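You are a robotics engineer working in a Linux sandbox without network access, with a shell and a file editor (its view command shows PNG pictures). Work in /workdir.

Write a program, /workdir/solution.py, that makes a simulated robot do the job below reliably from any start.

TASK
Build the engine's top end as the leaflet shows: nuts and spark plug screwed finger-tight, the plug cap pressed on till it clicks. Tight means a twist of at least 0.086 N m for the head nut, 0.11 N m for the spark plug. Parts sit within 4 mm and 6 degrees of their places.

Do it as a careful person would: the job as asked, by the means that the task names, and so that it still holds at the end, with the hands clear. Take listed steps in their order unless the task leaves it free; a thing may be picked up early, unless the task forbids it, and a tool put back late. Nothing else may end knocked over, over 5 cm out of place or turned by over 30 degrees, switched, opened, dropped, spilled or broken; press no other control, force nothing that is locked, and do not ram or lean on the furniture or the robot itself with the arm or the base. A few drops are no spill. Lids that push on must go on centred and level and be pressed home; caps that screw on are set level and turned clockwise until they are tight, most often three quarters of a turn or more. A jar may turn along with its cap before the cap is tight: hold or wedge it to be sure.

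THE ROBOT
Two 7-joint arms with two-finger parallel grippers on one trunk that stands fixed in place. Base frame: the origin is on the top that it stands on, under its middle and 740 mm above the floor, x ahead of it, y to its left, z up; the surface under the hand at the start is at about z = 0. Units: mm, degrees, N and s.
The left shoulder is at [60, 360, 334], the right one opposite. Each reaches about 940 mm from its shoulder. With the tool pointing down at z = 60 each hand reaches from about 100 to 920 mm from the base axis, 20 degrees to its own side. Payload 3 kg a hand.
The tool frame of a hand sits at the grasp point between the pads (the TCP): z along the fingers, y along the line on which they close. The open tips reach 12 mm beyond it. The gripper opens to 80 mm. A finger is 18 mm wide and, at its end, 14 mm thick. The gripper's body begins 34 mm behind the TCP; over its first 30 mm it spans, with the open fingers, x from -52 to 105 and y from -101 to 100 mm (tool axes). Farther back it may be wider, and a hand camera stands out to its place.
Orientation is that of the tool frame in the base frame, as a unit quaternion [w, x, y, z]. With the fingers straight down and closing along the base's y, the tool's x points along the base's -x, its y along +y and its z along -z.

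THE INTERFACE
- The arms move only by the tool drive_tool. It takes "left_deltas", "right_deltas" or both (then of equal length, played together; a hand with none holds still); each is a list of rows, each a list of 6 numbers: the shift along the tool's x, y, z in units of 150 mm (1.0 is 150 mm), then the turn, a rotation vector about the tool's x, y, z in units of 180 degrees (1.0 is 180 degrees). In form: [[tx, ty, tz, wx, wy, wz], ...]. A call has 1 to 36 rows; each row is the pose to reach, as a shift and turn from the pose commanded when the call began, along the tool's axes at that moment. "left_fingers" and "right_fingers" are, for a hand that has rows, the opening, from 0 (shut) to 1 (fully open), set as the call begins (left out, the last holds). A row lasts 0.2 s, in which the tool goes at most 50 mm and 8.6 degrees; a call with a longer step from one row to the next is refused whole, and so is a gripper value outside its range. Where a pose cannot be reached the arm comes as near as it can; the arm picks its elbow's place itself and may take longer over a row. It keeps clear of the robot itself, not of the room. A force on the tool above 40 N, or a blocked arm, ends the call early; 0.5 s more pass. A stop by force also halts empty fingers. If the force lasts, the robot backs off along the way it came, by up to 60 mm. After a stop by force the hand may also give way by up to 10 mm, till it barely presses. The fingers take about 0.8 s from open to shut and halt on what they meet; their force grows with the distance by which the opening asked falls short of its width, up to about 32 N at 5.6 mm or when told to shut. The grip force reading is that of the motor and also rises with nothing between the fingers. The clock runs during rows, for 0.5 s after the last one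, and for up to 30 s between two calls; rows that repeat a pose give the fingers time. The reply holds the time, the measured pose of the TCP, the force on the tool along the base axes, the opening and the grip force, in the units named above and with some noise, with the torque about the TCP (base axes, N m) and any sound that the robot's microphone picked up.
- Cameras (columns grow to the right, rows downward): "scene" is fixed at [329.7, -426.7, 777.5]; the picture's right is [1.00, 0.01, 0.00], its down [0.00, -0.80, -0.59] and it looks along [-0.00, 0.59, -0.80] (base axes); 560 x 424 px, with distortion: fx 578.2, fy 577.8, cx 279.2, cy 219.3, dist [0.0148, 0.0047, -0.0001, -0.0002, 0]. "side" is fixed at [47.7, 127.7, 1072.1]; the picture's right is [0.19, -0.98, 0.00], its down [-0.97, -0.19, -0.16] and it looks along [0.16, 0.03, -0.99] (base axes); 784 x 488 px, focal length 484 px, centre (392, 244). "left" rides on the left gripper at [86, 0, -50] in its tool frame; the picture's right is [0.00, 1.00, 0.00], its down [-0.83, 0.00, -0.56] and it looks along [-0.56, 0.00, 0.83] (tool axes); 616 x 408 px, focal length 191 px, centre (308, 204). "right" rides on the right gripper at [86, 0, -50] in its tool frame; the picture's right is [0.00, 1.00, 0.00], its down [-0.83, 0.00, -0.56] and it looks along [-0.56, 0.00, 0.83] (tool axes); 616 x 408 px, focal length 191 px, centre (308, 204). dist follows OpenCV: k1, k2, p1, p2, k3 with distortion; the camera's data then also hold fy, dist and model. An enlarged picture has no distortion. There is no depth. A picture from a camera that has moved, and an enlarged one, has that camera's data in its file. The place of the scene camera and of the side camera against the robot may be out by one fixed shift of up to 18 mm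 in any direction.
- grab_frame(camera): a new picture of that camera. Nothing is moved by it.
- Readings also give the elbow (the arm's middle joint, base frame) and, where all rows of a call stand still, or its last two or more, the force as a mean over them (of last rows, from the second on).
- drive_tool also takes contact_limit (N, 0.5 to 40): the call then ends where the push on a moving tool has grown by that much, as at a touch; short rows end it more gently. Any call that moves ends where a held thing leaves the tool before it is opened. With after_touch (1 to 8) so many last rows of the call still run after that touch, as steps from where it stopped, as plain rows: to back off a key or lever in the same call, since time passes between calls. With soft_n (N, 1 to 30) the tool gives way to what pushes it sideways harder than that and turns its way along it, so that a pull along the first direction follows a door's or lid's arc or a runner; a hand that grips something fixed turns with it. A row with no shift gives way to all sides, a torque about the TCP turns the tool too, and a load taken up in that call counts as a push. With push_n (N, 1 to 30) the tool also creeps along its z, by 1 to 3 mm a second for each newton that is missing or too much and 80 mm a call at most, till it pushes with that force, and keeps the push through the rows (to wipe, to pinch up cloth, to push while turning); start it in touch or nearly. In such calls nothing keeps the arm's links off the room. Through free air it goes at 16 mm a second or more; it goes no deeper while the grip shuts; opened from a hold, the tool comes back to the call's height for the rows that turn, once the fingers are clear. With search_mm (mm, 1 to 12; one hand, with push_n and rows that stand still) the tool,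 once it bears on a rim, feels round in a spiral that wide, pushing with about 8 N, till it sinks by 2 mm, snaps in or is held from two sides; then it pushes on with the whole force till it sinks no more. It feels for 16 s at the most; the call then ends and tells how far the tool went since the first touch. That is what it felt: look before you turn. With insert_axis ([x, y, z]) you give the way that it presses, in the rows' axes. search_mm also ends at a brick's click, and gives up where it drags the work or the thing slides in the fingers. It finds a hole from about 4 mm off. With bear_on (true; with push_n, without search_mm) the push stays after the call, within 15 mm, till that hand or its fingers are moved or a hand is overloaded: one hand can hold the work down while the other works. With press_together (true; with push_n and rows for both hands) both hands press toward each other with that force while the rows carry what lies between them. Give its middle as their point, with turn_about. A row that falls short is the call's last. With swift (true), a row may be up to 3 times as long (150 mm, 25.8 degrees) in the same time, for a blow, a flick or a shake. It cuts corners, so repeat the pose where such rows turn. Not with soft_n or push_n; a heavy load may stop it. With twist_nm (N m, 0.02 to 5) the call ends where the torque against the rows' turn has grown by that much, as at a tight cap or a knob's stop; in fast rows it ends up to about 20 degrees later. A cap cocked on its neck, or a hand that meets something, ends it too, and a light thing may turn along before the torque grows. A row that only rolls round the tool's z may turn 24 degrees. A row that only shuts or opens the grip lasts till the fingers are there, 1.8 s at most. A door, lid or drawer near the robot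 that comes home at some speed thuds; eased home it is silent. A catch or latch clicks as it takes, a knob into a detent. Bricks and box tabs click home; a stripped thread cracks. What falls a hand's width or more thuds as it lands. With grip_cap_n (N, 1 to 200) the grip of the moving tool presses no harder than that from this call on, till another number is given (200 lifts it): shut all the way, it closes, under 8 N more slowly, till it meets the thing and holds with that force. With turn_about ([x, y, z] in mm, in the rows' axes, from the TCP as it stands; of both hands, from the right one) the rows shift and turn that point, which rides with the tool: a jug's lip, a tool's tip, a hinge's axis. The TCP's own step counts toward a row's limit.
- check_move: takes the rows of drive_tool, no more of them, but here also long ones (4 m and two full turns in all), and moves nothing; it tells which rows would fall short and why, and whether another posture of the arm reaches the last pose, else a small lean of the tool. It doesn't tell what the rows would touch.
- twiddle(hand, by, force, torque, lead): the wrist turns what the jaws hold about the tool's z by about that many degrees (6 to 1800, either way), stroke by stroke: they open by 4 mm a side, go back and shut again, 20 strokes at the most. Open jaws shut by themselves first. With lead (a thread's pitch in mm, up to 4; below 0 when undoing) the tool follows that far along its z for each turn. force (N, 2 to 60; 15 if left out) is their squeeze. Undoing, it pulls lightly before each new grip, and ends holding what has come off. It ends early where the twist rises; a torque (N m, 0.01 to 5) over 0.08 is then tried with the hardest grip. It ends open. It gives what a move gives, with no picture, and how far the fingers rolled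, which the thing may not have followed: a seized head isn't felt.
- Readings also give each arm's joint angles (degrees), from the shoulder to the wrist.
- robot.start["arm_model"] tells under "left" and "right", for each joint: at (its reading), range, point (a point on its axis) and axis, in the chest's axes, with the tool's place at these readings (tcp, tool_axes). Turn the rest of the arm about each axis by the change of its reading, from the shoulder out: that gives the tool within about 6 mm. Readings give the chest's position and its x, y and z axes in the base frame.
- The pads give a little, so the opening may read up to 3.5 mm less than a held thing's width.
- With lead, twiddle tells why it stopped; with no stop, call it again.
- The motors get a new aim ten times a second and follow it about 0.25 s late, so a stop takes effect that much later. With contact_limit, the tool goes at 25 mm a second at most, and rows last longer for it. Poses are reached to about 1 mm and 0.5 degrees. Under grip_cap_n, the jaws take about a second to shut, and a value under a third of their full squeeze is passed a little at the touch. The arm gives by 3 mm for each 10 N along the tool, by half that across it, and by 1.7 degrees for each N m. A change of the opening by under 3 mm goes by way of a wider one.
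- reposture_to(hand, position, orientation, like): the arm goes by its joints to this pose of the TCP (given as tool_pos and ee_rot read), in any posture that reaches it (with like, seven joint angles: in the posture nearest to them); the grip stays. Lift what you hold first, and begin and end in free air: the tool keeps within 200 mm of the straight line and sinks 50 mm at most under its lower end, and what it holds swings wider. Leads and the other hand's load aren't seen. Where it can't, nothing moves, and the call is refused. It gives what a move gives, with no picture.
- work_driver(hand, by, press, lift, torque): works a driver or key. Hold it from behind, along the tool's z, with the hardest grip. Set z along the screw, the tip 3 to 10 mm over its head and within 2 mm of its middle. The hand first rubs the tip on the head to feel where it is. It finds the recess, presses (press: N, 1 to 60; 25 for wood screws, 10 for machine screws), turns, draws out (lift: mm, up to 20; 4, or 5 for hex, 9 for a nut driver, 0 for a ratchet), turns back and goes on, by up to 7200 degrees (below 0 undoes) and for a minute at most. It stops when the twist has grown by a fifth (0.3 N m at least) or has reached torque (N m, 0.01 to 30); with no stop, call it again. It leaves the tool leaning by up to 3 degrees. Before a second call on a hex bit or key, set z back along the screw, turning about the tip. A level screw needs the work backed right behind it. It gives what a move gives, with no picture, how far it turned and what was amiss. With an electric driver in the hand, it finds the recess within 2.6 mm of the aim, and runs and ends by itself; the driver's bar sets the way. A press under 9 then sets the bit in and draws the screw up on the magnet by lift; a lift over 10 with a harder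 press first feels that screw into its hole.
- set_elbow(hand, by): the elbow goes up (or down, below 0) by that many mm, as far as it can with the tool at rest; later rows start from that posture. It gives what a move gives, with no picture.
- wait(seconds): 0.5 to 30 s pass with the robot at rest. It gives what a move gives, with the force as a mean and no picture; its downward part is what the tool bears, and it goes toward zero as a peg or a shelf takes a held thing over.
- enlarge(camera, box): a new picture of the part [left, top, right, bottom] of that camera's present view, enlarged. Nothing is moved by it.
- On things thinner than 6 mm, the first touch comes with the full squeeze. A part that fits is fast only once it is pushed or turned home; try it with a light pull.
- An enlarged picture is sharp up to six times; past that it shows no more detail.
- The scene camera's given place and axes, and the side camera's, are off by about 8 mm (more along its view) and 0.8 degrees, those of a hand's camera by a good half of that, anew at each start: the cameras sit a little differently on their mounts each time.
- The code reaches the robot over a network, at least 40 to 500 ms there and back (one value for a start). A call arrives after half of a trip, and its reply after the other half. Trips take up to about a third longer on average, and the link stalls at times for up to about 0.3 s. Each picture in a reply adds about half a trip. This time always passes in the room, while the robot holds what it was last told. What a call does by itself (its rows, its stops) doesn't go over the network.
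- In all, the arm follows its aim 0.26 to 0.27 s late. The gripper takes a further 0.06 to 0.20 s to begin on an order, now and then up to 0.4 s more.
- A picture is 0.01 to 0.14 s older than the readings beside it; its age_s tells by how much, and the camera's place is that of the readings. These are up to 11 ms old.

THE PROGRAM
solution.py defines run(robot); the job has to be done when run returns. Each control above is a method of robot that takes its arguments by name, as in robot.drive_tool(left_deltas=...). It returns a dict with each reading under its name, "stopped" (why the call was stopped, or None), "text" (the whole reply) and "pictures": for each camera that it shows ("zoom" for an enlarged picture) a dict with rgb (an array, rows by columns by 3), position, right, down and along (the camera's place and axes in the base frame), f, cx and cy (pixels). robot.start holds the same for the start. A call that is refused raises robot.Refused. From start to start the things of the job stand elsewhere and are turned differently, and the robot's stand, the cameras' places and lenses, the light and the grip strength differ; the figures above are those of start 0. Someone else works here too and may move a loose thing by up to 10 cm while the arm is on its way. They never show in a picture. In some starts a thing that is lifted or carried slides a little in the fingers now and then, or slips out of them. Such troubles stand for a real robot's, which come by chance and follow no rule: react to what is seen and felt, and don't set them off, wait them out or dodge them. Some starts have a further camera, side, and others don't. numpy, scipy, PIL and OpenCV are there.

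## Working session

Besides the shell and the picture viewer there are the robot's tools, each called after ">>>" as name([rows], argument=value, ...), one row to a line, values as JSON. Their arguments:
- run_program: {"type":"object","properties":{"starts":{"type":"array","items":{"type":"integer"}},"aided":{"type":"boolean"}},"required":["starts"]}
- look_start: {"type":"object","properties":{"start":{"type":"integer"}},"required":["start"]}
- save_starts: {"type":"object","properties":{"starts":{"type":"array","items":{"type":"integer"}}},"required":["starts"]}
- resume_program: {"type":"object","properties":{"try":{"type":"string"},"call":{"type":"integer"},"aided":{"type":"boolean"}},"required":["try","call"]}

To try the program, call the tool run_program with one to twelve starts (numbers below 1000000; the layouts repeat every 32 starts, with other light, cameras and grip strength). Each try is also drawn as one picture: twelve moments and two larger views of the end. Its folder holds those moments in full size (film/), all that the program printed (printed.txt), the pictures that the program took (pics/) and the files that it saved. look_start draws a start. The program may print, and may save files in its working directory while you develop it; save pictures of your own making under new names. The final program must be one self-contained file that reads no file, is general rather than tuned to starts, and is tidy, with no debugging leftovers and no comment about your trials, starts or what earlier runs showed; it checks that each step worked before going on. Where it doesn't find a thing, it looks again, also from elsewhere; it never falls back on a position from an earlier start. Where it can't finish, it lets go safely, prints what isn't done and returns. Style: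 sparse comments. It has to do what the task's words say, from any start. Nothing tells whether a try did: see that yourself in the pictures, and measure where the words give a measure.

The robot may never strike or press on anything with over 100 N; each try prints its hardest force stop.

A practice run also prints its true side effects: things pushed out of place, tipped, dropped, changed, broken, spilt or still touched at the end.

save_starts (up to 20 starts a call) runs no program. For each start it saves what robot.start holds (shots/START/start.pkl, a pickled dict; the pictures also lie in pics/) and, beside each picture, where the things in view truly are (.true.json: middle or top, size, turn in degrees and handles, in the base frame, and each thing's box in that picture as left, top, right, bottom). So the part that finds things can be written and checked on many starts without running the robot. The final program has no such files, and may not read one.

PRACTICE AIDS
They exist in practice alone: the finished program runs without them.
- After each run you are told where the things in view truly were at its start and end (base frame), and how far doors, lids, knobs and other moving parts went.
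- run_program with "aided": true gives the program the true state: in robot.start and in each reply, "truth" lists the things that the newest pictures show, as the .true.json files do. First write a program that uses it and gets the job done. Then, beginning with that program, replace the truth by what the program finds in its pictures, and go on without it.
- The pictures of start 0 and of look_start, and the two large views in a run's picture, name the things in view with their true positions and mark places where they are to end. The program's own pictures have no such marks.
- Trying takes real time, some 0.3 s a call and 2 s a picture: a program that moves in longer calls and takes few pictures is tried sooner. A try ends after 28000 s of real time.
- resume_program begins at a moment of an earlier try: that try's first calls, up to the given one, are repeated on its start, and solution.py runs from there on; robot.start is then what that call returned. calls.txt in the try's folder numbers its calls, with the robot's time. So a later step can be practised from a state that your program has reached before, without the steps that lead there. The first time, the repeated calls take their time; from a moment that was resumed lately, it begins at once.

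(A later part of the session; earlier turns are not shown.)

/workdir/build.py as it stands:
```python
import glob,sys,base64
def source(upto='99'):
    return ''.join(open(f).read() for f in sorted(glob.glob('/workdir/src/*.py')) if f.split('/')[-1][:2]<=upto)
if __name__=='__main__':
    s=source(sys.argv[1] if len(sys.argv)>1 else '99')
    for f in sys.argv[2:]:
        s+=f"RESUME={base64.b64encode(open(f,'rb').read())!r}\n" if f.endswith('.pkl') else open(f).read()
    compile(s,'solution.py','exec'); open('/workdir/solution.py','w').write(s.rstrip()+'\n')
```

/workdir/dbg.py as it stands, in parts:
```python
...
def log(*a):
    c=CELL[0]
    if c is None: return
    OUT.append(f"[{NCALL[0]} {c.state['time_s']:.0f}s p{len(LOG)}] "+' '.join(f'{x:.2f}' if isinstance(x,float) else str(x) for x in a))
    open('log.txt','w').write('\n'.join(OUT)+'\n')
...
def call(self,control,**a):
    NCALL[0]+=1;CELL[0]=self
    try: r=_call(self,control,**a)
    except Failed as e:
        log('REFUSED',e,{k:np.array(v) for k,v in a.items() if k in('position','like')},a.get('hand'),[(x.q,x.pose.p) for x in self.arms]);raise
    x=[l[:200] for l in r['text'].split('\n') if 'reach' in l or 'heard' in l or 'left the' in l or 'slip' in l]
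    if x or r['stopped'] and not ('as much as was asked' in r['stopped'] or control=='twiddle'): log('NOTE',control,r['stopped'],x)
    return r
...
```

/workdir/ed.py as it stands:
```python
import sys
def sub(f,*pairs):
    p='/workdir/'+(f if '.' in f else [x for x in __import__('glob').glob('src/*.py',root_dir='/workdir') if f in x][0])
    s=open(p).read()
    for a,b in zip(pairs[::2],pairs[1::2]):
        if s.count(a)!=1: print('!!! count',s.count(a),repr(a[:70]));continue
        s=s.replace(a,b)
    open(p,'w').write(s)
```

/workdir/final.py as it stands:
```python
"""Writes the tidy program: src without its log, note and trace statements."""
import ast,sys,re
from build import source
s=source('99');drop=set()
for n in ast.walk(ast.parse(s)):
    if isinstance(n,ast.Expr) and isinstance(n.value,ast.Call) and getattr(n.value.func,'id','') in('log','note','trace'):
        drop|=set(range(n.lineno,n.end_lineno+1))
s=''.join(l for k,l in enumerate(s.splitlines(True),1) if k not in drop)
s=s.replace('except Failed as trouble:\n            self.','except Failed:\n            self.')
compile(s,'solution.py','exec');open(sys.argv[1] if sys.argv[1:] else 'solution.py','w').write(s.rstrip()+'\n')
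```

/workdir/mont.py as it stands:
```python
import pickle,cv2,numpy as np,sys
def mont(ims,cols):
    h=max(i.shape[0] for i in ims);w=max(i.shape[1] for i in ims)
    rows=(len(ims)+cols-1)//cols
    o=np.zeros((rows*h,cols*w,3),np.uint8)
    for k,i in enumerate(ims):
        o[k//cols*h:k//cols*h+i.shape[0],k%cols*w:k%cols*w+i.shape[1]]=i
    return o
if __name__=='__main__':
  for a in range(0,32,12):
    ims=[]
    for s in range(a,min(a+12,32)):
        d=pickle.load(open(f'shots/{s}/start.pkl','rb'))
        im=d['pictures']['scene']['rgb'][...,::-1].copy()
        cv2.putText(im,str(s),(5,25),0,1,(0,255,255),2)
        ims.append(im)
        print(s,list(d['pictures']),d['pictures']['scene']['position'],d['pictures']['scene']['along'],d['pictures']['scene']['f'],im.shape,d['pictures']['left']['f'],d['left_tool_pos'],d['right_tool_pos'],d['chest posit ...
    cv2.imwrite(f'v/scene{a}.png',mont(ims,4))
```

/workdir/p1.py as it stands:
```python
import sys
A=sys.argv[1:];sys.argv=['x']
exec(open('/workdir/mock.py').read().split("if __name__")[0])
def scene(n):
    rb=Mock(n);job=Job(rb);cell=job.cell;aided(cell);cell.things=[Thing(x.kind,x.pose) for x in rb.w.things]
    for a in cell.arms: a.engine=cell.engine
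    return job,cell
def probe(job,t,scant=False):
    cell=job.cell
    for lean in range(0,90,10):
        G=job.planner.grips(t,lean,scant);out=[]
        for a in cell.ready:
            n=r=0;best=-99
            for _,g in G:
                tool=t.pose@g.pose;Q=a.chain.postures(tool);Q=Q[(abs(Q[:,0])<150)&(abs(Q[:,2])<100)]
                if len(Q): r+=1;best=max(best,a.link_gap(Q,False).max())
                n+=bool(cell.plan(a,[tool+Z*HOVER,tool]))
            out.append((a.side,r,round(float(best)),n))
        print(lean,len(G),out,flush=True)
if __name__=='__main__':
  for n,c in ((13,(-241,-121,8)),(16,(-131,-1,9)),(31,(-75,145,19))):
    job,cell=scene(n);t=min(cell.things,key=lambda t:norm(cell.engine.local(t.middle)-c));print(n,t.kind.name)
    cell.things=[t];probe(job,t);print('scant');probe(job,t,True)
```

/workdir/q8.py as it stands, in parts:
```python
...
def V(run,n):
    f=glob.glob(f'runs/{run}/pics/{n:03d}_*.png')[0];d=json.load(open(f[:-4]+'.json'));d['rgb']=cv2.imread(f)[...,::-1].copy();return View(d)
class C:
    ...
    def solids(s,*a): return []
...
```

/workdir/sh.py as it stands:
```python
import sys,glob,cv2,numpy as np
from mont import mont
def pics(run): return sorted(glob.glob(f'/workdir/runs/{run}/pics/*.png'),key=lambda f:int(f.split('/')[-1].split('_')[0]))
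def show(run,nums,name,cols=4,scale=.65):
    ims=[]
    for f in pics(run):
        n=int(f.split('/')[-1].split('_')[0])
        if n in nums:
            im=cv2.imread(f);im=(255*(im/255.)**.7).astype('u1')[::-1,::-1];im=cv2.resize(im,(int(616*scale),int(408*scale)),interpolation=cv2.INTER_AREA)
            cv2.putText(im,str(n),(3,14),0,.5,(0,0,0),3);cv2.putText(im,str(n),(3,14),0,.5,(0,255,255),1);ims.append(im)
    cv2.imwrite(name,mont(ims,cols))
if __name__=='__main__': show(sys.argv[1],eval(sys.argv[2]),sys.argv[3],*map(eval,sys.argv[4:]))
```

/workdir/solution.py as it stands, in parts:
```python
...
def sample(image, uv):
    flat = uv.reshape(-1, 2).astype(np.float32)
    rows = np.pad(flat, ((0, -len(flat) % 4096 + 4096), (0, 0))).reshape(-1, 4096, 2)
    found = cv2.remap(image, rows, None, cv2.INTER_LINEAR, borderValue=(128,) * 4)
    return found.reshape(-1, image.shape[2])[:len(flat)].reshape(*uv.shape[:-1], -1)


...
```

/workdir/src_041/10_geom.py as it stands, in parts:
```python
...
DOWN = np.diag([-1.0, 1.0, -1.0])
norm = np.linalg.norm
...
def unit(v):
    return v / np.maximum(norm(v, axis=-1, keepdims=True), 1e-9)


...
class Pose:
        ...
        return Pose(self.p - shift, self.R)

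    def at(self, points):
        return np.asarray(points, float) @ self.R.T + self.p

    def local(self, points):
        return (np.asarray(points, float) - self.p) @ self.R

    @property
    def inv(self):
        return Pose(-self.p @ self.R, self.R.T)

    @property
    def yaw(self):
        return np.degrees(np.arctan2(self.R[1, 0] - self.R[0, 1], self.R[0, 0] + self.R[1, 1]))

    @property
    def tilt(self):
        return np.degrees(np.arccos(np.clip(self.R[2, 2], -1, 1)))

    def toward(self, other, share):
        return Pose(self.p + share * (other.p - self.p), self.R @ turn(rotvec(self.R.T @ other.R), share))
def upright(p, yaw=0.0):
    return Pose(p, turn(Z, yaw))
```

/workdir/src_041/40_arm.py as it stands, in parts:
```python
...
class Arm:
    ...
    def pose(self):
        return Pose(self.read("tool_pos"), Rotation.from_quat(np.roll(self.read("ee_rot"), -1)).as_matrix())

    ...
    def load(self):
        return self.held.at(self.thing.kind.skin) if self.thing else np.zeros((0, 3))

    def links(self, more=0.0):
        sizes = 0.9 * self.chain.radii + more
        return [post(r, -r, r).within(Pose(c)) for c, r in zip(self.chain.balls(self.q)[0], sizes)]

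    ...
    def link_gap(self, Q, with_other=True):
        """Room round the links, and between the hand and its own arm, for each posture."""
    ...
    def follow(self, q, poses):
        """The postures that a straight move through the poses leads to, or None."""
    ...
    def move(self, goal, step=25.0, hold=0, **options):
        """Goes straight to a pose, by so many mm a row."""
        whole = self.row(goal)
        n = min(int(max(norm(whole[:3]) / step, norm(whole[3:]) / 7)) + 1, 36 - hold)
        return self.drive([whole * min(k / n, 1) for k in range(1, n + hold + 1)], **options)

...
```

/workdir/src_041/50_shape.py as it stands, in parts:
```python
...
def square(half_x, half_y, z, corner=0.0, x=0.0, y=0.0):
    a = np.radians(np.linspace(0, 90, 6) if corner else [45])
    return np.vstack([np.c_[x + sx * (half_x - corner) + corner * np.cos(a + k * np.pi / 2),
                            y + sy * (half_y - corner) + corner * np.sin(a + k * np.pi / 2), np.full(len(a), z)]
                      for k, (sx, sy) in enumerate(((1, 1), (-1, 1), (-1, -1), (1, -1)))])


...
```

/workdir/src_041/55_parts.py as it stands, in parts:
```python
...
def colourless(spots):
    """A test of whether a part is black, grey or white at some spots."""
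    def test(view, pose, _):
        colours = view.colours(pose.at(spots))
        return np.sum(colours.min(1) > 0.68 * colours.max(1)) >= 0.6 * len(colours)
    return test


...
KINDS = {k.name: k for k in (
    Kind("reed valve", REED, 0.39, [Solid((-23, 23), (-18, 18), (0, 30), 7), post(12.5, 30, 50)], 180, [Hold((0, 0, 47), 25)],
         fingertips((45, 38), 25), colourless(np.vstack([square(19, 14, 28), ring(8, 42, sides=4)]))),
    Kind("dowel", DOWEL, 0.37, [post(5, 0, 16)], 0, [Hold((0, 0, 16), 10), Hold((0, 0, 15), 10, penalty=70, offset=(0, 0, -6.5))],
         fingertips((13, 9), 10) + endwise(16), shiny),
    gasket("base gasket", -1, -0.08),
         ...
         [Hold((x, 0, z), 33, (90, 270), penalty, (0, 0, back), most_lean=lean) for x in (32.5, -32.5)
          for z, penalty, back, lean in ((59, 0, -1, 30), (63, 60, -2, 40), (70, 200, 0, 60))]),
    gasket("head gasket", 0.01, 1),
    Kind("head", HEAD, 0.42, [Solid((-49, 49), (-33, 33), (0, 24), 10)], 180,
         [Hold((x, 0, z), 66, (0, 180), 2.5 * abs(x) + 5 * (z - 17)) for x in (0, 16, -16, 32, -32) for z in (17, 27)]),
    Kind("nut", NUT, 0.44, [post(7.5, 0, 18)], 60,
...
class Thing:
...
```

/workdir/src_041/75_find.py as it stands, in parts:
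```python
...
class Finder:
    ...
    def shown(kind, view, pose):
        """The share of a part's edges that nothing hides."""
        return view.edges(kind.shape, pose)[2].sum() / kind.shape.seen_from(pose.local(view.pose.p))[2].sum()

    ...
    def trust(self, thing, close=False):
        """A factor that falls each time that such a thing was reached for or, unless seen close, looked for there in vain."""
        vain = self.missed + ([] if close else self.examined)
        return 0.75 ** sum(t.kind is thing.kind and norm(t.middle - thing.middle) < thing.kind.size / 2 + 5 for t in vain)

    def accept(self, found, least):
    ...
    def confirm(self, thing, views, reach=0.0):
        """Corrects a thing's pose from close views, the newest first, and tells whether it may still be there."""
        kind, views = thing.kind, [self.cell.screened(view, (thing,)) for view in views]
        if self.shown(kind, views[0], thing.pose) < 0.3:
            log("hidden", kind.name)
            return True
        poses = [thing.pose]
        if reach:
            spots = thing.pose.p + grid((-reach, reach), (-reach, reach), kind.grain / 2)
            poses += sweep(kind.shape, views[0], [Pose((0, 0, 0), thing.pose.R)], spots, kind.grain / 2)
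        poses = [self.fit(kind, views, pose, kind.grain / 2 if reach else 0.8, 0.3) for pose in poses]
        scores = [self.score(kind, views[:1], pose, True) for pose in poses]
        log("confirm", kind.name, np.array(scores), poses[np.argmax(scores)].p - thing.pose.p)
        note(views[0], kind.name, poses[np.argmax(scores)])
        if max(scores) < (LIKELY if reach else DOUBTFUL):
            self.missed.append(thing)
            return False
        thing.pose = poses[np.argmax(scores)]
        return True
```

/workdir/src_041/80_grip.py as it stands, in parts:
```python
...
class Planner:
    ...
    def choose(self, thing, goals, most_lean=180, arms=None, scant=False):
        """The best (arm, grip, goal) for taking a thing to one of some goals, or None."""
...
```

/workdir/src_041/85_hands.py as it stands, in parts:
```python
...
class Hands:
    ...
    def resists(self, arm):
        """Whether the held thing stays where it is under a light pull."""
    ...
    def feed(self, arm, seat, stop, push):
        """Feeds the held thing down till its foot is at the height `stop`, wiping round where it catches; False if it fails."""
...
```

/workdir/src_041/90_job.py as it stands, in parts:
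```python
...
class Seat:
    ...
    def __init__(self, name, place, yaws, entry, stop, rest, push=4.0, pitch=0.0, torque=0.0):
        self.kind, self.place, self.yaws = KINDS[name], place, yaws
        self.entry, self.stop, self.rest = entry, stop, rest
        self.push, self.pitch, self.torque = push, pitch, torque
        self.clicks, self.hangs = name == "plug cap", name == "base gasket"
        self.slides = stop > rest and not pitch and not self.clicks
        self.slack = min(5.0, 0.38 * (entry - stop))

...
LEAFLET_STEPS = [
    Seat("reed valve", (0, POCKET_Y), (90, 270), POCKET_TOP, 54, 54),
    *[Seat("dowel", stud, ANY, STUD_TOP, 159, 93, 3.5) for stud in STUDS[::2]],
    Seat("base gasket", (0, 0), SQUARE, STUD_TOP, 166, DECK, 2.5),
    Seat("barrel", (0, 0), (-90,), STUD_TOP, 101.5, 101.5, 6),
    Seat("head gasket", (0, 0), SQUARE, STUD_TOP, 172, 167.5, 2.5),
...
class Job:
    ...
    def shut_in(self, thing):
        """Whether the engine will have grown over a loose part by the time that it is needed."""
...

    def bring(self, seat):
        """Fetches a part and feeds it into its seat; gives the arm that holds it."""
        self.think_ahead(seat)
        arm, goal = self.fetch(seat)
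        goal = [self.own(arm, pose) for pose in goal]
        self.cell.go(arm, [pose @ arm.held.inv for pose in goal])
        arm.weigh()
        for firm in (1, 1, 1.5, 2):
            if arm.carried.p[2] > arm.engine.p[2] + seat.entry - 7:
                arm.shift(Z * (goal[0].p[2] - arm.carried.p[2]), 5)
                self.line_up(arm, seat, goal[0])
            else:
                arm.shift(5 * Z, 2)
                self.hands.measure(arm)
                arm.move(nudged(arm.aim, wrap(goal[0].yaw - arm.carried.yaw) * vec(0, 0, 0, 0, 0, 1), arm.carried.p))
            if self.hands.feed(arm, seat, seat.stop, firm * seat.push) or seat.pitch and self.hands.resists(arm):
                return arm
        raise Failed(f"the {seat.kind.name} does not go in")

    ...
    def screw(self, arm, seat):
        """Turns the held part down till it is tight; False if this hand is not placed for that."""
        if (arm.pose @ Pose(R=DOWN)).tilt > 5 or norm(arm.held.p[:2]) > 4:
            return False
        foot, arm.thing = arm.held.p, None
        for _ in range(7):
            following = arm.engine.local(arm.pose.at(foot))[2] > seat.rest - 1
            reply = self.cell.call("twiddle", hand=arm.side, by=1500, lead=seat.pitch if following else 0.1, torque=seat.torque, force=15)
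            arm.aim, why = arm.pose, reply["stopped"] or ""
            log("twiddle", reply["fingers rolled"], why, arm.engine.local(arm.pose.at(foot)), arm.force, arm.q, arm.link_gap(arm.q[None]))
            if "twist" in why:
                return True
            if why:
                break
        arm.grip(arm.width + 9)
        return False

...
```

```bash
cd /workdir && python3 - <<'E'
from ed import sub
sub('75_','''        vain = self.missed + ([] if close else self.examined)
        return 0.75 ** sum(t.kind is thing.kind and norm(t.middle - thing.middle) < thing.kind.size / 2 + 5 for t in vain)
''','''        kind = thing.kind
        missed, examined = (sum(t.kind is kind and norm(t.middle - thing.middle) < kind.size / 2 + 5 and abs(t.pose.tilt - thing.pose.tilt) < apart
                                for t in vain) for vain, apart in ((self.missed, 30), (self.examined, 181)))
        return (0.75 if kind.size < 30 else 0.9) ** missed * 0.75 ** (examined * (not close))
''','''        if self.shown(kind, views[0], thing.pose) < 0.3:
''','''        edge_on = kind.size > 100 and abs(unit(thing.pose.local(views[0].pose.p) - kind.top * Z)[2]) < 0.25
        if edge_on or self.shown(kind, views[0], thing.pose) < 0.3:
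''')
sub('55_','''((59, 0, -1, 30), (63, 60, -2, 40), (70, 200, 0, 60))]),''','''((59, 0, -1, 30), (63, 60, -2, 40), (70, 200, 0, 60))], colourless(square(25, 18, 40, 10))),''',
'''for x in (0, 16, -16, 32, -32) for z in (17, 27)]),''','''for x in (0, 16, -16, 32, -32) for z in (17, 27)],
         looks=colourless(square(30, 18, 12, 10))),''')
sub('90_','''        self.clicks, self.hangs = name == "plug cap", name == "base gasket"
''','''        self.clicks, self.hangs, self.perches = name == "plug cap", name == "base gasket", name == "nut"
''','''            if self.hands.feed(arm, seat, seat.stop, firm * seat.push) or seat.pitch and self.hands.resists(arm):
                return arm
''','''            fed = self.hands.feed(arm, seat, seat.stop, firm * seat.push)
            if fed and seat.perches:
                fed = self.start_thread(arm) or firm > 1
            if fed or seat.pitch and self.hands.resists(arm):
                return arm
''','''    def bring(self, seat):
''','''    def start_thread(self, arm):
        """Gives a nut its first sixth of a turn before the fingers open, and tells whether the thread has taken."""
        turned = arm.aim @ upright((0, 0, 0.2), 60)
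        path = arm.follow(arm.q, [arm.pose, turned]) if arm.coaxial else None
        if path is not None and arm.link_gap(path).min() > 5:
            arm.move(turned)
        return self.hands.resists(arm)

    def bring(self, seat):
''','''        if (arm.pose @ Pose(R=DOWN)).tilt > 5 or norm(arm.held.p[:2]) > 4:
''','''        if not arm.coaxial:
''')
sub('40_','''    def links(self''','''    @property
    def coaxial(self):
        """Whether a roll of the wrist turns the held thing about its own upright axis."""
        return (self.pose @ Pose(R=DOWN)).tilt < 5 and norm(self.held.p[:2]) < 4

    def links(self''')
E
cat > nn.py <<'E'
LIMIT=620
STEPS=list(LEAFLET_STEPS)
_build=Job.build
def build(self):
    b=[t for t in self.cell.things if t.kind.name=='barrel'][0]
    if self.cell.engine.local(b.middle)[1]>330: LEAFLET_STEPS[:]=STEPS[3:4]
    else:
        LEAFLET_STEPS[:]=STEPS[7:11]
        for s_ in LEAFLET_STEPS: s_.rest=198.3
    _build(self)
Job.build=build
def screw(self,arm,seat):
    if not arm.coaxial: return False
    foot,arm.thing=arm.held.p,None
    r=self.cell.call("twiddle",hand=arm.side,by=120,lead=1.0,torque=.11,force=15);arm.aim=arm.pose
    log('SCREW',r['fingers rolled'],r['stopped'],arm.engine.local(arm.pose.at(foot)));return True
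Job.screw=screw
E
cat > q9.py <<'E'
from q8 import *
import glob
for run in sorted(glob.glob('runs/036*')+glob.glob('runs/035*')):
    try: Vs=load(run.split('/')[1])
    except Exception as e: continue
    out={'barrel':[],'head':[]}
    for v in Vs:
        for n,p,R in v.rec['items']:
            if n in out: out[n].append(int(KINDS[n].looks(v,Pose(p,R),None)))
        if 'engine' in v.rec:
            for n,p,R in Vs[-1].rec['things'][:0]: pass
    first=next((v.rec['things'] for v in Vs if len(v.rec['things'])>9),[])
    wide={n:[int(KINDS[n].looks(v,Pose(p,R),None)) for v in Vs[:18] if 'engine' in v.rec] for n,p,R in first if n in out}
    print(run[5:],{k:''.join(map(str,x)) for k,x in out.items()},wide)
for n in (264,269): v=V('041_start320',n);print(KINDS['barrel'].looks(v,upright((245.8,501.4,0),-159),None))
E
OMP_NUM_THREADS=1 timeout 100 python3 q9.py; python3 build.py 99 dbg.py c4.py nn.py
```

```text
036_start224 {'barrel': '1111111', 'head': ''} {'barrel': [1, 1, 1, 1], 'head': [1, 1, 1, 1]}
036_start228 {'barrel': '1111', 'head': '111111111'} {'barrel': [1, 1, 1, 1], 'head': [1, 1, 1, 1]}
036_start233 {'barrel': '1111', 'head': '111111111'} {'barrel': [1, 1, 1, 1], 'head': [1, 1, 1, 1]}
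036_start238 {'barrel': '111111111', 'head': '111111111'} {'barrel': [1, 1, 1, 1], 'head': [1, 1, 1, 1]}
036_start241 {'barrel': '1111', 'head': '111111111'} {'barrel': [1, 1, 1, 1], 'head': [1, 1, 1, 1]}
036_start243 {'barrel': '1111', 'head': '111111111'} {'barrel': [1, 1, 1, 1], 'head': [1, 1, 1, 1]}
036_start249 {'barrel': '1111', 'head': '11111111111'} {'barrel': [1, 1, 1, 1], 'head': [1, 1, 1, 1]}
036_start253 {'barrel': '111', 'head': ''} {'barrel': [1, 1, 1, 1], 'head': [1, 1, 1, 1]}
True
True
```

>>> run_program(starts=[320,308], aided=true)

```text
start 320: the program ran to its end; ended at 223 s after 143 calls; force stops 0; side effects: none; picture: runs/042_start320/film.png
truly, at the start (base frame, mm): hollow dowel middle [92.0, 183.0, 8.0], turned 31.0 degrees; hollow dowel middle [128.0, -33.0, 8.0], turned 69.0 degrees; base gasket middle [245.0, 400.0, 19.0], turned -90.0 degrees; head gasket middle [245.0, 300.0, 19.0], turned -90.0 degrees; cylinder barrel middle [239.0, 516.0, 33.0], turned -159.0 degrees; cylinder head middle [402.0, 352.0, 12.0], turned 76.0 degrees; reed valve middle [167.0, 38.0, 25.0], turned 95.0 degrees; head nut middle [427.0, 130.0, 9.0], turned 156.0 degrees; head nut middle [298.0, -20.0, 9.0], turned -155.0 degrees; head nut middle [207.0, -15.0, 9.0], turned -167.0 degrees; head nut middle [265.0, -131.0, 9.0], turned -38.0 degrees; spark plug middle [402.0, 225.0, 36.0], turned -83.0 degrees; plug cap middle [284.0, 28.0, 25.0], turned 165.0 degrees; top end leaflet middle [598.0, 147.0, 133.0], turned -87.0 degrees
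truly, at the end (base frame, mm): hollow dowel middle [92.0, 183.0, 8.0], turned 31.0 degrees; hollow dowel middle [128.0, -33.0, 8.0], turned 69.0 degrees; base gasket middle [320.0, 155.0, 101.0], turned -92.0 degrees; head gasket middle [245.0, 300.0, 19.0], turned -90.0 degrees; cylinder barrel middle [71.0, -137.0, 33.0], turned -120.0 degrees; cylinder head middle [402.0, 352.0, 12.0], turned 76.0 degrees; reed valve middle [167.0, 38.0, 25.0], turned 95.0 degrees; head nut middle [427.0, 130.0, 9.0], turned 156.0 degrees; head nut middle [298.0, -20.0, 9.0], turned -155.0 degrees; head nut middle [207.0, -15.0, 9.0], turned -167.0 degrees; head nut middle [265.0, -131.0, 9.0], turned -38.0 degrees; spark plug middle [402.0, 225.0, 36.0], turned -83.0 degrees; plug cap middle [284.0, 28.0, 25.0], turned 165.0 degrees; top end leaflet middle [598.0, 147.0, 133.0], turned -87.0 degrees
built 1 troubles 0 real 253 cpu 49

start 308: the program ran to its end; ended at 418 s after 260 calls; force stops 0; side effects: none; picture: runs/042_start308/film.png
truly, at the start (base frame, mm): hollow dowel middle [467.0, -122.0, 8.0], turned 176.0 degrees; hollow dowel middle [310.0, -123.0, 8.0], turned -160.0 degrees; base gasket middle [245.0, 400.0, 19.0], turned -90.0 degrees; head gasket middle [245.0, 300.0, 19.0], turned -90.0 degrees; cylinder barrel middle [403.0, 368.0, 33.0], turned 63.0 degrees; cylinder head middle [286.0, 497.0, 12.0], turned -21.0 degrees; reed valve middle [309.0, -226.0, 25.0], turned 46.0 degrees; head nut middle [329.0, -91.0, 9.0], turned 127.0 degrees; head nut middle [138.0, 206.0, 9.0], turned 37.0 degrees; head nut middle [506.0, -107.0, 9.0], turned 172.0 degrees; head nut middle [387.0, -241.0, 9.0], turned 163.0 degrees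; spark plug middle [302.0, -55.0, 36.0], turned -79.0 degrees; plug cap middle [202.0, 28.0, 25.0], turned 151.0 degrees; top end leaflet middle [609.0, 158.0, 133.0], turned -85.0 degrees; damper leaflet middle [584.0, -515.0, 133.0], turned -90.0 degrees; scrap tray middle [325.0, -355.0, 15.0], turned -90.0 degrees
truly, at the end (base frame, mm): hollow dowel middle [467.0, -122.0, 8.0], turned 176.0 degrees; hollow dowel middle [310.0, -123.0, 8.0], turned -160.0 degrees; base gasket middle [245.0, 400.0, 19.0], turned -90.0 degrees; head gasket middle [245.0, 300.0, 19.0], turned -90.0 degrees; cylinder barrel middle [403.0, 368.0, 33.0], turned 63.0 degrees; cylinder head middle [286.0, 497.0, 12.0], turned -21.0 degrees; reed valve middle [309.0, -226.0, 25.0], turned 46.0 degrees; head nut middle [297.0, 178.0, 208.0], turned -81.0 degrees; head nut middle [343.0, 132.0, 208.0], turned -180.0 degrees; head nut middle [297.0, 132.0, 208.0], turned 1.0 degrees; head nut middle [343.0, 178.0, 208.0], turned -68.0 degrees; spark plug middle [302.0, -55.0, 36.0], turned -79.0 degrees; plug cap middle [202.0, 28.0, 25.0], turned 151.0 degrees; top end leaflet middle [609.0, 158.0, 133.0], turned -85.0 degrees
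built 4 troubles 0 real 455 cpu 49
```

```bash
cd /workdir && grep -E "fed|pull|SCREW|NOTE|TROUBLE" runs/042_start308/log.txt | cut -c1-150; grep -E "take|hidden|confirm|set down" runs/042_start320/log.txt | cut -c1-150
```

```text
[107 172s p20] fed 0 -0.13 [-0.57 -0.12 -7.13] [-1.39 -2.08  4.9 ]
[110 176s p20] pull True [ 4.11  3.42 -3.3 ] 0.00
[112 186s p20] SCREW 120.00 None [-24.4   23.28 196.6 ]
[149 238s p24] fed 0 0.15 [ 0.18 -0.45 -6.85] [-0.23 -2.27  5.23]
[154 244s p24] pull True [ 5.77 -0.37 -4.27] 0.00
[156 259s p24] SCREW 120.00 None [ 23.27 -23.53 198.05]
[188 306s p28] fed 0 -0.77 [ 1.08 -1.23 -7.77] [ 3.13 -1.55  4.49]
[192 310s p28] pull False [-0.27  0.15  1.29] 2.90
[197 314s p28] pull False [ 0.23 -0.05 -0.21] 2.00
[209 324s p29] fed 0 0.28 [ 0.26 -0.47 -6.72] [-1.27 -2.15  4.79]
[211 326s p29] pull True [ 0.43  0.65 -2.51] 0.00
[213 341s p29] SCREW 120.00 None [-21.79 -23.41 198.58]
[252 401s p33] fed 0 0.14 [ 0.2  -0.3  -6.86] [-0.42  0.81  4.07]
[255 405s p33] pull True [-0.12  0.41 -2.93] 0.00
[257 413s p33] SCREW 120.00 None [ 24.11  22.36 196.16]
[71 85s p15] take barrel left 25.00 [-32.5    0.42  59.91] 47 [-76.84 349.91   0.01] 0.00
[77 124s p16] confirm barrel [0.91 0.91] [-1.02  0.99 -0.1 ]
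[80 128s p17] hidden barrel
[101 162s p18] set down [-240.12 -300.9     3.07] [-1.19  0.53  4.93]
[103 165s p18] take base gasket left 0.00 [28. -0.  9.] 77 [-74.98 244.73  18.23] 0.00
[110 177s p19] confirm base gasket [0.92 0.92] [0.1  0.19 0.35]
[113 181s p20] confirm base gasket [0.82] [-0.02  0.11  0.16]
```

```bash
cd /workdir && python3 final.py && python3 lint.py solution.py && cp solution.py final_043.py && cp -r src src_043 && python3 -c "
import random;random.seed(43);r=random.sample(range(400,5000),9);print(r,[x%32 for x in r])"
```

```text
def run
undefined set() lines 2166 longest 149
[715, 2743, 1579, 4189, 3430, 1188, 4112, 4481, 556] [11, 23, 11, 29, 6, 4, 16, 1, 12]
```

>>> run_program(starts=[338,340,352,715,2743,1579])

```text
start 338: the program ran to its end; ended at 2035 s after 818 calls; force stops 0; side effects: none; picture: runs/043_start338/film.png
truly, at the start (base frame, mm): hollow dowel middle [258.0, -186.0, 8.0], turned 79.0 degrees; hollow dowel middle [181.0, -90.0, 8.0], turned -112.0 degrees; base gasket middle [245.0, 400.0, 19.0], turned -90.0 degrees; head gasket middle [245.0, 300.0, 19.0], turned -90.0 degrees; cylinder barrel middle [196.0, 68.0, 33.0], turned -105.0 degrees; cylinder head middle [387.0, 310.0, 12.0], turned 170.0 degrees; reed valve middle [434.0, 209.0, 25.0], turned -17.0 degrees; head nut middle [369.0, 15.0, 9.0], turned -95.0 degrees; head nut middle [413.0, 148.0, 9.0], turned 61.0 degrees; head nut middle [222.0, 153.0, 9.0], turned 153.0 degrees; head nut middle [306.0, -78.0, 9.0], turned -42.0 degrees; spark plug middle [151.0, -72.0, 36.0], turned 94.0 degrees; plug cap middle [451.0, -17.0, 25.0], turned 127.0 degrees; top end leaflet middle [600.0, 197.0, 133.0], turned -89.0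 degrees
truly, at the end (base frame, mm): hollow dowel middle [297.0, 178.0, 101.0], turned 57.0 degrees; hollow dowel middle [297.0, 132.0, 101.0], turned -111.0 degrees; base gasket middle [320.0, 154.0, 101.0], turned -91.0 degrees; head gasket middle [320.0, 155.0, 168.0], turned -89.0 degrees; cylinder barrel middle [309.0, 155.0, 135.0], turned -90.0 degrees; cylinder head middle [320.0, 155.0, 181.0], turned -90.0 degrees; reed valve middle [320.0, 70.0, 79.0], turned 90.0 degrees; head nut middle [343.0, 132.0, 202.0], turned -125.0 degrees; head nut middle [343.0, 178.0, 202.0], turned 101.0 degrees; head nut middle [297.0, 132.0, 202.0], turned 136.0 degrees; head nut middle [297.0, 178.0, 202.0], turned -67.0 degrees; spark plug middle [320.0, 155.0, 217.0], turned 68.0 degrees; plug cap middle [320.0, 155.0, 240.0], turned 128.0 degrees; top end leaflet middle [600.0, 197.0, 133.0], turned -89.0 degrees
The top end is built.

start 340: the program ran to its end; ended at 1797 s after 763 calls; force stops 0; side effects: none; picture: runs/043_start340/film.png
truly, at the start (base frame, mm): hollow dowel middle [467.0, -122.0, 8.0], turned 176.0 degrees; hollow dowel middle [310.0, -124.0, 8.0], turned -160.0 degrees; base gasket middle [245.0, 400.0, 19.0], turned -90.0 degrees; head gasket middle [245.0, 300.0, 19.0], turned -90.0 degrees; cylinder barrel middle [403.0, 368.0, 33.0], turned 63.0 degrees; cylinder head middle [287.0, 497.0, 12.0], turned -21.0 degrees; reed valve middle [309.0, -226.0, 25.0], turned 46.0 degrees; head nut middle [329.0, -91.0, 9.0], turned 127.0 degrees; head nut middle [138.0, 205.0, 9.0], turned 37.0 degrees; head nut middle [506.0, -108.0, 9.0], turned 171.0 degrees; head nut middle [387.0, -241.0, 9.0], turned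 163.0 degrees; spark plug middle [302.0, -55.0, 36.0], turned -79.0 degrees; plug cap middle [202.0, 28.0, 25.0], turned 151.0 degrees; top end leaflet middle [609.0, 158.0, 133.0], turned -85.0 degrees; damper leaflet middle [584.0, -515.0, 133.0], turned -90.0 degrees; perished bump stop middle [415.0, -465.0, 10.0], turned -90.0 degrees
truly, at the end (base frame, mm): hollow dowel middle [297.0, 132.0, 101.0], turned 165.0 degrees; hollow dowel middle [297.0, 178.0, 101.0], turned -131.0 degrees; base gasket middle [320.0, 155.0, 101.0], turned -90.0 degrees; head gasket middle [320.0, 156.0, 168.0], turned -180.0 degrees; cylinder barrel middle [308.0, 155.0, 135.0], turned -90.0 degrees; cylinder head middle [320.0, 155.0, 181.0], turned -90.0 degrees; reed valve middle [320.0, 70.0, 79.0], turned -91.0 degrees; head nut middle [297.0, 178.0, 202.0], turned 78.0 degrees; head nut middle [343.0, 132.0, 202.0], turned -7.0 degrees; head nut middle [343.0, 178.0, 202.0], turned 107.0 degrees; head nut middle [297.0, 132.0, 202.0], turned 97.0 degrees; spark plug middle [320.0, 155.0, 217.0], turned -118.0 degrees; plug cap middle [320.0, 155.0, 240.0], turned 150.0 degrees; top end leaflet middle [609.0, 158.0, 133.0], turned -85.0 degrees
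The top end is built.

start 352: the program ran to its end; ended at 2835 s after 1534 calls; force stops 2, the hardest at 40 N; side effects: none; picture: runs/043_start352/film.png
truly, at the start (base frame, mm): hollow dowel middle [92.0, 183.0, 8.0], turned 31.0 degrees; hollow dowel middle [128.0, -33.0, 8.0], turned 69.0 degrees; base gasket middle [245.0, 400.0, 19.0], turned -90.0 degrees; head gasket middle [245.0, 300.0, 19.0], turned -90.0 degrees; cylinder barrel middle [239.0, 516.0, 33.0], turned -159.0 degrees; cylinder head middle [402.0, 352.0, 12.0], turned 76.0 degrees; reed valve middle [167.0, 38.0, 25.0], turned 95.0 degrees; head nut middle [427.0, 130.0, 9.0], turned 156.0 degrees; head nut middle [298.0, -20.0, 9.0], turned -155.0 degrees; head nut middle [207.0, -15.0, 9.0], turned -167.0 degrees; head nut middle [265.0, -131.0, 9.0], turned -38.0 degrees; spark plug middle [402.0, 225.0, 36.0], turned -83.0 degrees; plug cap middle [284.0, 28.0, 25.0], turned 165.0 degrees; top end leaflet middle [598.0, 147.0, 133.0], turned -87.0 degrees
truly, at the end (base frame, mm): hollow dowel middle [297.0, 178.0, 101.0], turned 31.0 degrees; hollow dowel middle [424.0, -99.0, 5.0], turned 164.0 degrees; base gasket middle [245.0, 400.0, 19.0], turned -90.0 degrees; head gasket middle [245.0, 300.0, 19.0], turned -90.0 degrees; cylinder barrel middle [239.0, 516.0, 33.0], turned -159.0 degrees; cylinder head middle [402.0, 352.0, 12.0], turned 76.0 degrees; reed valve middle [320.0, 71.0, 79.0], turned 90.0 degrees; head nut middle [427.0, 130.0, 9.0], turned 156.0 degrees; head nut middle [298.0, -20.0, 9.0], turned -155.0 degrees; head nut middle [207.0, -15.0, 9.0], turned -167.0 degrees; head nut middle [265.0, -131.0, 9.0], turned -38.0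 degrees; spark plug middle [402.0, 225.0, 36.0], turned -83.0 degrees; plug cap middle [284.0, 28.0, 25.0], turned 165.0 degrees; top end leaflet middle [598.0, 147.0, 133.0], turned -87.0 degrees; scrap tray middle [325.0, -355.0, 15.0], turned -90.0 degrees
Stopped: the dowel was not found.
Not done: dowel, base gasket, barrel, head gasket, head, nut, nut, nut, nut, spark plug, plug cap.

start 715: the program ran to its end; ended at 2074 s after 1234 calls; force stops 0; side effects: none; picture: runs/043_start715/film.png
truly, at the start (base frame, mm): hollow dowel middle [293.0, 65.0, 8.0], turned -108.0 degrees; hollow dowel middle [199.0, 272.0, 8.0], turned -18.0 degrees; base gasket middle [245.0, 600.0, 19.0], turned -90.0 degrees; head gasket middle [245.0, 500.0, 19.0], turned -90.0 degrees; cylinder barrel middle [391.0, 471.0, 33.0], turned -110.0 degrees; cylinder head middle [388.0, 640.0, 12.0], turned -96.0 degrees; reed valve middle [464.0, 244.0, 25.0], turned -101.0 degrees; head nut middle [55.0, 183.0, 9.0], turned -35.0 degrees; head nut middle [442.0, 334.0, 9.0], turned 3.0 degrees; head nut middle [245.0, 136.0, 9.0], turned 44.0 degrees; head nut middle [232.0, 81.0, 9.0], turned 107.0 degrees; spark plug middle [282.0, 456.0, 36.0], turned -165.0 degrees; plug cap middle [278.0, 199.0, 25.0], turned 164.0 degrees; top end leaflet middle [616.0, 351.0, 133.0], turned -85.0 degrees; scrap tray middle [325.0, -155.0, 15.0], turned -90.0 degrees; damper leaflet middle [584.0, -315.0, 133.0], turned -90.0 degrees
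truly, at the end (base frame, mm): hollow dowel middle [297.0, 378.0, 101.0], turned -108.0 degrees; hollow dowel middle [199.0, 272.0, 8.0], turned -18.0 degrees; base gasket middle [245.0, 600.0, 19.0], turned -90.0 degrees; head gasket middle [245.0, 500.0, 19.0], turned -90.0 degrees; cylinder barrel middle [391.0, 471.0, 33.0], turned -110.0 degrees; cylinder head middle [388.0, 640.0, 12.0], turned -96.0 degrees; reed valve middle [320.0, 270.0, 79.0], turned -91.0 degrees; head nut middle [55.0, 183.0, 9.0], turned -35.0 degrees; head nut middle [442.0, 334.0, 9.0], turned 3.0 degrees; head nut middle [245.0, 136.0, 9.0], turned 44.0 degrees; head nut middle [232.0, 81.0, 9.0], turned 107.0 degrees; spark plug middle [282.0, 456.0, 36.0], turned -165.0 degrees; plug cap middle [278.0, 199.0, 25.0], turned 164.0 degrees; top end leaflet middle [616.0, 351.0, 133.0], turned -85.0 degrees; scrap tray middle [325.0, -155.0, 15.0], turned -90.0 degrees
Stopped: the dowel was not found.
Not done: dowel, base gasket, barrel, head gasket, head, nut, nut, nut, nut, spark plug, plug cap.

start 2743: the program ran to its end; ended at 1820 s after 723 calls; force stops 0; side effects: none; picture: runs/043_start2743/film.png
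truly, at the start (base frame, mm): hollow dowel middle [278.0, -115.0, 8.0], turned -173.0 degrees; hollow dowel middle [161.0, 21.0, 8.0], turned 171.0 degrees; base gasket middle [245.0, 400.0, 19.0], turned -90.0 degrees; head gasket middle [245.0, 300.0, 19.0], turned -90.0 degrees; cylinder barrel middle [372.0, 365.0, 33.0], turned -113.0 degrees; cylinder head middle [254.0, 507.0, 12.0], turned 105.0 degrees; reed valve middle [447.0, 163.0, 25.0], turned -15.0 degrees; head nut middle [209.0, 229.0, 9.0], turned -99.0 degrees; head nut middle [218.0, 95.0, 9.0], turned -160.0 degrees; head nut middle [60.0, -192.0, 9.0], turned -62.0 degrees; head nut middle [205.0, -104.0, 9.0], turned 19.0 degrees; spark plug middle [150.0, 116.0, 36.0], turned 77.0 degrees; plug cap middle [186.0, -169.0, 25.0], turned -138.0 degrees; top end leaflet middle [614.0, 107.0, 133.0], turned -91.0 degrees; scrap tray middle [325.0, -355.0, 15.0], turned -90.0 degrees; damper leaflet middle [584.0, -515.0, 133.0], turned -90.0 degrees
truly, at the end (base frame, mm): hollow dowel middle [297.0, 178.0, 101.0], turned -161.0 degrees; hollow dowel middle [297.0, 132.0, 101.0], turned 157.0 degrees; base gasket middle [319.0, 155.0, 101.0], turned 0.0 degrees; head gasket middle [321.0, 154.0, 168.0], turned -90.0 degrees; cylinder barrel middle [309.0, 155.0, 135.0], turned -90.0 degrees; cylinder head middle [321.0, 154.0, 181.0], turned -90.0 degrees; reed valve middle [320.0, 70.0, 79.0], turned -90.0 degrees; head nut middle [297.0, 132.0, 202.0], turned -139.0 degrees; head nut middle [343.0, 132.0, 202.0], turned 174.0 degrees; head nut middle [343.0, 178.0, 202.0], turned 80.0 degrees; head nut middle [297.0, 178.0, 202.0], turned -6.0 degrees; spark plug middle [321.0, 154.0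, 217.0], turned 74.0 degrees; plug cap middle [321.0, 154.0, 240.0], turned -108.0 degrees; top end leaflet middle [614.0, 107.0, 133.0], turned -91.0 degrees
The top end is built.

start 1579: the program ran to its end; ended at 1872 s after 926 calls; force stops 0; side effects: none; picture: runs/043_start1579/film.png
truly, at the start (base frame, mm): hollow dowel middle [293.0, 65.0, 8.0], turned -108.0 degrees; hollow dowel middle [199.0, 272.0, 8.0], turned -18.0 degrees; base gasket middle [245.0, 600.0, 19.0], turned -90.0 degrees; head gasket middle [245.0, 500.0, 19.0], turned -90.0 degrees; cylinder barrel middle [391.0, 471.0, 33.0], turned -110.0 degrees; cylinder head middle [388.0, 640.0, 12.0], turned -96.0 degrees; reed valve middle [464.0, 244.0, 25.0], turned -101.0 degrees; head nut middle [55.0, 183.0, 9.0], turned -35.0 degrees; head nut middle [442.0, 334.0, 9.0], turned 3.0 degrees; head nut middle [245.0, 136.0, 9.0], turned 44.0 degrees; head nut middle [232.0, 81.0, 9.0], turned 107.0 degrees; spark plug middle [282.0, 456.0, 36.0], turned -165.0 degrees; plug cap middle [278.0, 199.0, 25.0], turned 164.0 degrees; top end leaflet middle [616.0, 351.0, 133.0], turned -85.0 degrees
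truly, at the end (base frame, mm): hollow dowel middle [297.0, 378.0, 101.0], turned -115.0 degrees; hollow dowel middle [199.0, 272.0, 8.0], turned -18.0 degrees; base gasket middle [245.0, 600.0, 19.0], turned -90.0 degrees; head gasket middle [245.0, 500.0, 19.0], turned -90.0 degrees; cylinder barrel middle [391.0, 471.0, 33.0], turned -110.0 degrees; cylinder head middle [388.0, 640.0, 12.0], turned -96.0 degrees; reed valve middle [319.0, 270.0, 79.0], turned -90.0 degrees; head nut middle [55.0, 183.0, 9.0], turned -35.0 degrees; head nut middle [442.0, 334.0, 9.0], turned 3.0 degrees; head nut middle [245.0, 136.0, 9.0], turned 44.0 degrees; head nut middle [232.0, 81.0, 9.0], turned 107.0 degrees; spark plug middle [282.0, 456.0, 36.0], turned -165.0 degrees; plug cap middle [278.0, 199.0, 25.0], turned 164.0 degrees; top end leaflet middle [616.0, 351.0, 133.0], turned -85.0 degrees; scrap tray middle [325.0, -155.0, 15.0], turned -90.0 degrees
Stopped: the dowel could not be fitted.
Not done: dowel, base gasket, barrel, head gasket, head, nut, nut, nut, nut, spark plug, plug cap.
```

```bash
cd /workdir; cat > q7.py <<'E'
from p1 import *
import time
job,cell=scene(11)
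t=min([t for t in cell.things if t.kind.name=='dowel'],key=lambda t:norm(t.middle-(199,272,0)))
def sl(p): return round((p@Pose(R=DOWN)).tilt)
print('shut_in',job.shut_in(t),cell.engine.local(t.middle))
for built in (0,1):
  if built:
    cell.things=[x for x in cell.things if x.kind.name!='reed valve'];s=LEAFLET_STEPS[0]
    cell.fixed[s.kind.name]=Thing(s.kind,cell.engine@s.pose(s.rest)).solids()
  for i in (1,2):
    seat=LEAFLET_STEPS[i]
    goals = [(0, [cell.engine @ seat.pose(z, yaw) for z in (seat.entry + 8, seat.stop)]) for yaw in seat.yaws]
    c=job.planner.choose(t,goals,100);print(built,i,c and (c[0].side,sl(t.pose@c[1].pose),c[1].pose.p),flush=True)
probe(job,t)
E
OMP_NUM_THREADS=1 timeout 60 python3 q7.py > qa.txt 2>&1 &
cat > seq.py <<'E'
import sys,glob
from sh import pics
for s in sys.argv[1:]:
    C=[l.split() for l in open(f'runs/043_start{s}/calls.txt') if l.split()[0].isdigit()]
    P=[int(f.split('/')[-1].split('_')[0]) for f in pics(f'043_start{s}')];P=[p for p in P if p]
    K=[c for c in C if c[3] in('enlarge','grab_frame')]
    out=[];last=0
    for i,(c,p) in enumerate(zip(K,P)):
        n=int(c[0]);nxt=int(K[i+1][0]) if i+1<len(K) else 0
        if n-last>1 and nxt-n!=1: out.append(f'{p}({n-last})')
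        elif n-last>1: out.append('T')
        last=n
    print(s,' '.join(out)[:800])
E
python3 seq.py 715 1579 352; wait; cat qa.txt; grep -l "" runs/*_start11/log.txt; grep -hE "take dowel|TROUBLE" runs/*_start11/log.txt | tail -8 | cut -c1-140
```

```text
715 9(4) 15(5) 17(2) 20(2) 22(2) 30(6) 32(2) 35(2) 37(2) 40(2) 50(8) T T T T 93(8) 96(3) 107(9) 132(23) 138(5) 142(3) 156(13) 194(35) 200(5) 206(5) 211(5) T 228(5) 234(5) 236(2) T 247(2) 256(8) T 271(5) 278(7) T T T T 315(5) 320(5) 323(2) T T T 351(4) 353(2) T T T T 388(4) 393(5) 395(2) 399(4) 405(5) 414(9) 421(7) 428(6) T T T T 470(5) T T T 498(4) 503(5) T T T T 545(5) 554(8) 558(4) 563(5) 570(7) T 581(5) 587(6) 595(8) 611(12) 620(8) 625(5) 627(2) T 638(6) 644(5) 649(5) 651(2) T T T T T T 699(3) 701(2) 707(6) 709(2) 730(13) 736(6) T T T 764(4) 769(5) T T T T 806(4) 812(6) 814(2) 819(5) 829(10) 834(5) 836(2) T T 851(2) 856(5) T T T T T T T 920(9) 922(2) T T T T 965(3) 970(5) 974(4) 985(10) 992(7) 997(5) T T T T 1036(4) 1090(24) 1098(8) 1103(5) 1105(2) T 1117(6) 1122(5) 1127(5) 1129(2) T T T T 
1579 8(3) 14(5) 17(2) 19(2) 22(2) 29(6) 32(2) 34(2) 37(2) 39(2) 49(8) T T T T 93(8) 97(3) 108(9) 127(17) 133(5) 137(3) 155(16) 184(26) 190(5) 196(5) 198(2) T 212(6) 217(5) 224(6) 230(5) 235(5) T 247(6) 265(13) 274(8) 279(5) 283(4) T 300(7) 305(5) 311(5) T 321(2) 329(8) 336(6) 341(5) 346(5) T 358(6) 366(8) T T T T T 423(7) 428(5) 433(5) 439(5) 444(5) T T T 471(4) 475(4) 481(5) 485(4) 490(5) 495(5) 501(5) T T T T 534(4) 536(2) 544(8) 546(2) 548(2) 550(2) T T T T T T T 613(3) 615(2) 621(5) T T T T 661(4) 666(5) 668(2) T 678(5) 690(12) 696(5) 705(9) 707(2) T 720(6) 730(10) 736(5) 738(2) 745(7) T T 761(2) 763(2) 777(13) T T T T 852(20) 861(9) 868(7) T T T 897(3) 902(5) 907(5) 913(6) T T T T 950(5) 957(7) 966(9) 971(5) 975(4) 980(4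) 985(5)
352 10(4) 12(2) 16(3) 19(2) 21(2) 29(6) 31(2) 37(4) 45(7) 48(2) 57(7) T T T T 93(4) 97(3) 108(9) 126(16) 305(74) 308(3) 330(20) 346(15) 350(3) 366(15) 371(5) 377(5) T 396(5) 398(2) T 414(6) 416(2) T T T T 449(4) 454(5) T T T T 488(4) 490(2) 495(5) 500(5) 506(5) 511(5) 515(4) 517(2) T T T 545(4) 550(5) 552(2) 557(5) 563(5) 565(2) 571(6) 578(7) 591(12) 594(3) 609(14) 644(35) T T T T 680(3) 686(6) 692(6) 697(4) 704(7) T 719(7) 727(7) 729(2) 734(5) 736(2) 738(2) T 748(2) 754(5) 756(2) 758(2) T T T T 796(3) 800(4) T T T T 837(6) 839(2) 845(6) 847(2) 854(7) 859(5) T T T 887(3) 889(2) 893(4) 897(4) T T T T 926(3) 928(2) T T T T T T T 993(15) 1011(13) 1020(9) 1026(6) 1032(6) 1037(5) 1047(9) T T T T T T 1098(5) 1103(5) 1105(2) 1107(2) 1109(2) T T T T 1158(4) 1162(4) T T T 1189(3) 1191(2) T T T T 1226(4
shut_in True [-120.  -83.    8.]
0 1 None
0 2 None
1 1 None
1 2 None
0 0 [('left', 0, -99, 0), ('right', 0, -99, 0)]
10 0 [('left', 0, -99, 0), ('right', 0, -99, 0)]
20 2 [('left', 2, -2, 0), ('right', 2, -2, 0)]
30 1 [('left', 1, -17, 0), ('right', 1, -17, 0)]
40 0 [('left', 0, -99, 0), ('right', 0, -99, 0)]
50 0 [('left', 0, -99, 0), ('right', 0, -99, 0)]
60 0 [('left', 0, -99, 0), ('right', 0, -99, 0)]
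70 0 [('left', 0, -99, 0), ('right', 0, -99, 0)]
80 0 [('left', 0, -99, 0), ('right', 0, -99, 0)]grep: runs/*_start11/log.txt: No such file or directory
grep: runs/*_start11/log.txt: No such file or directory
```

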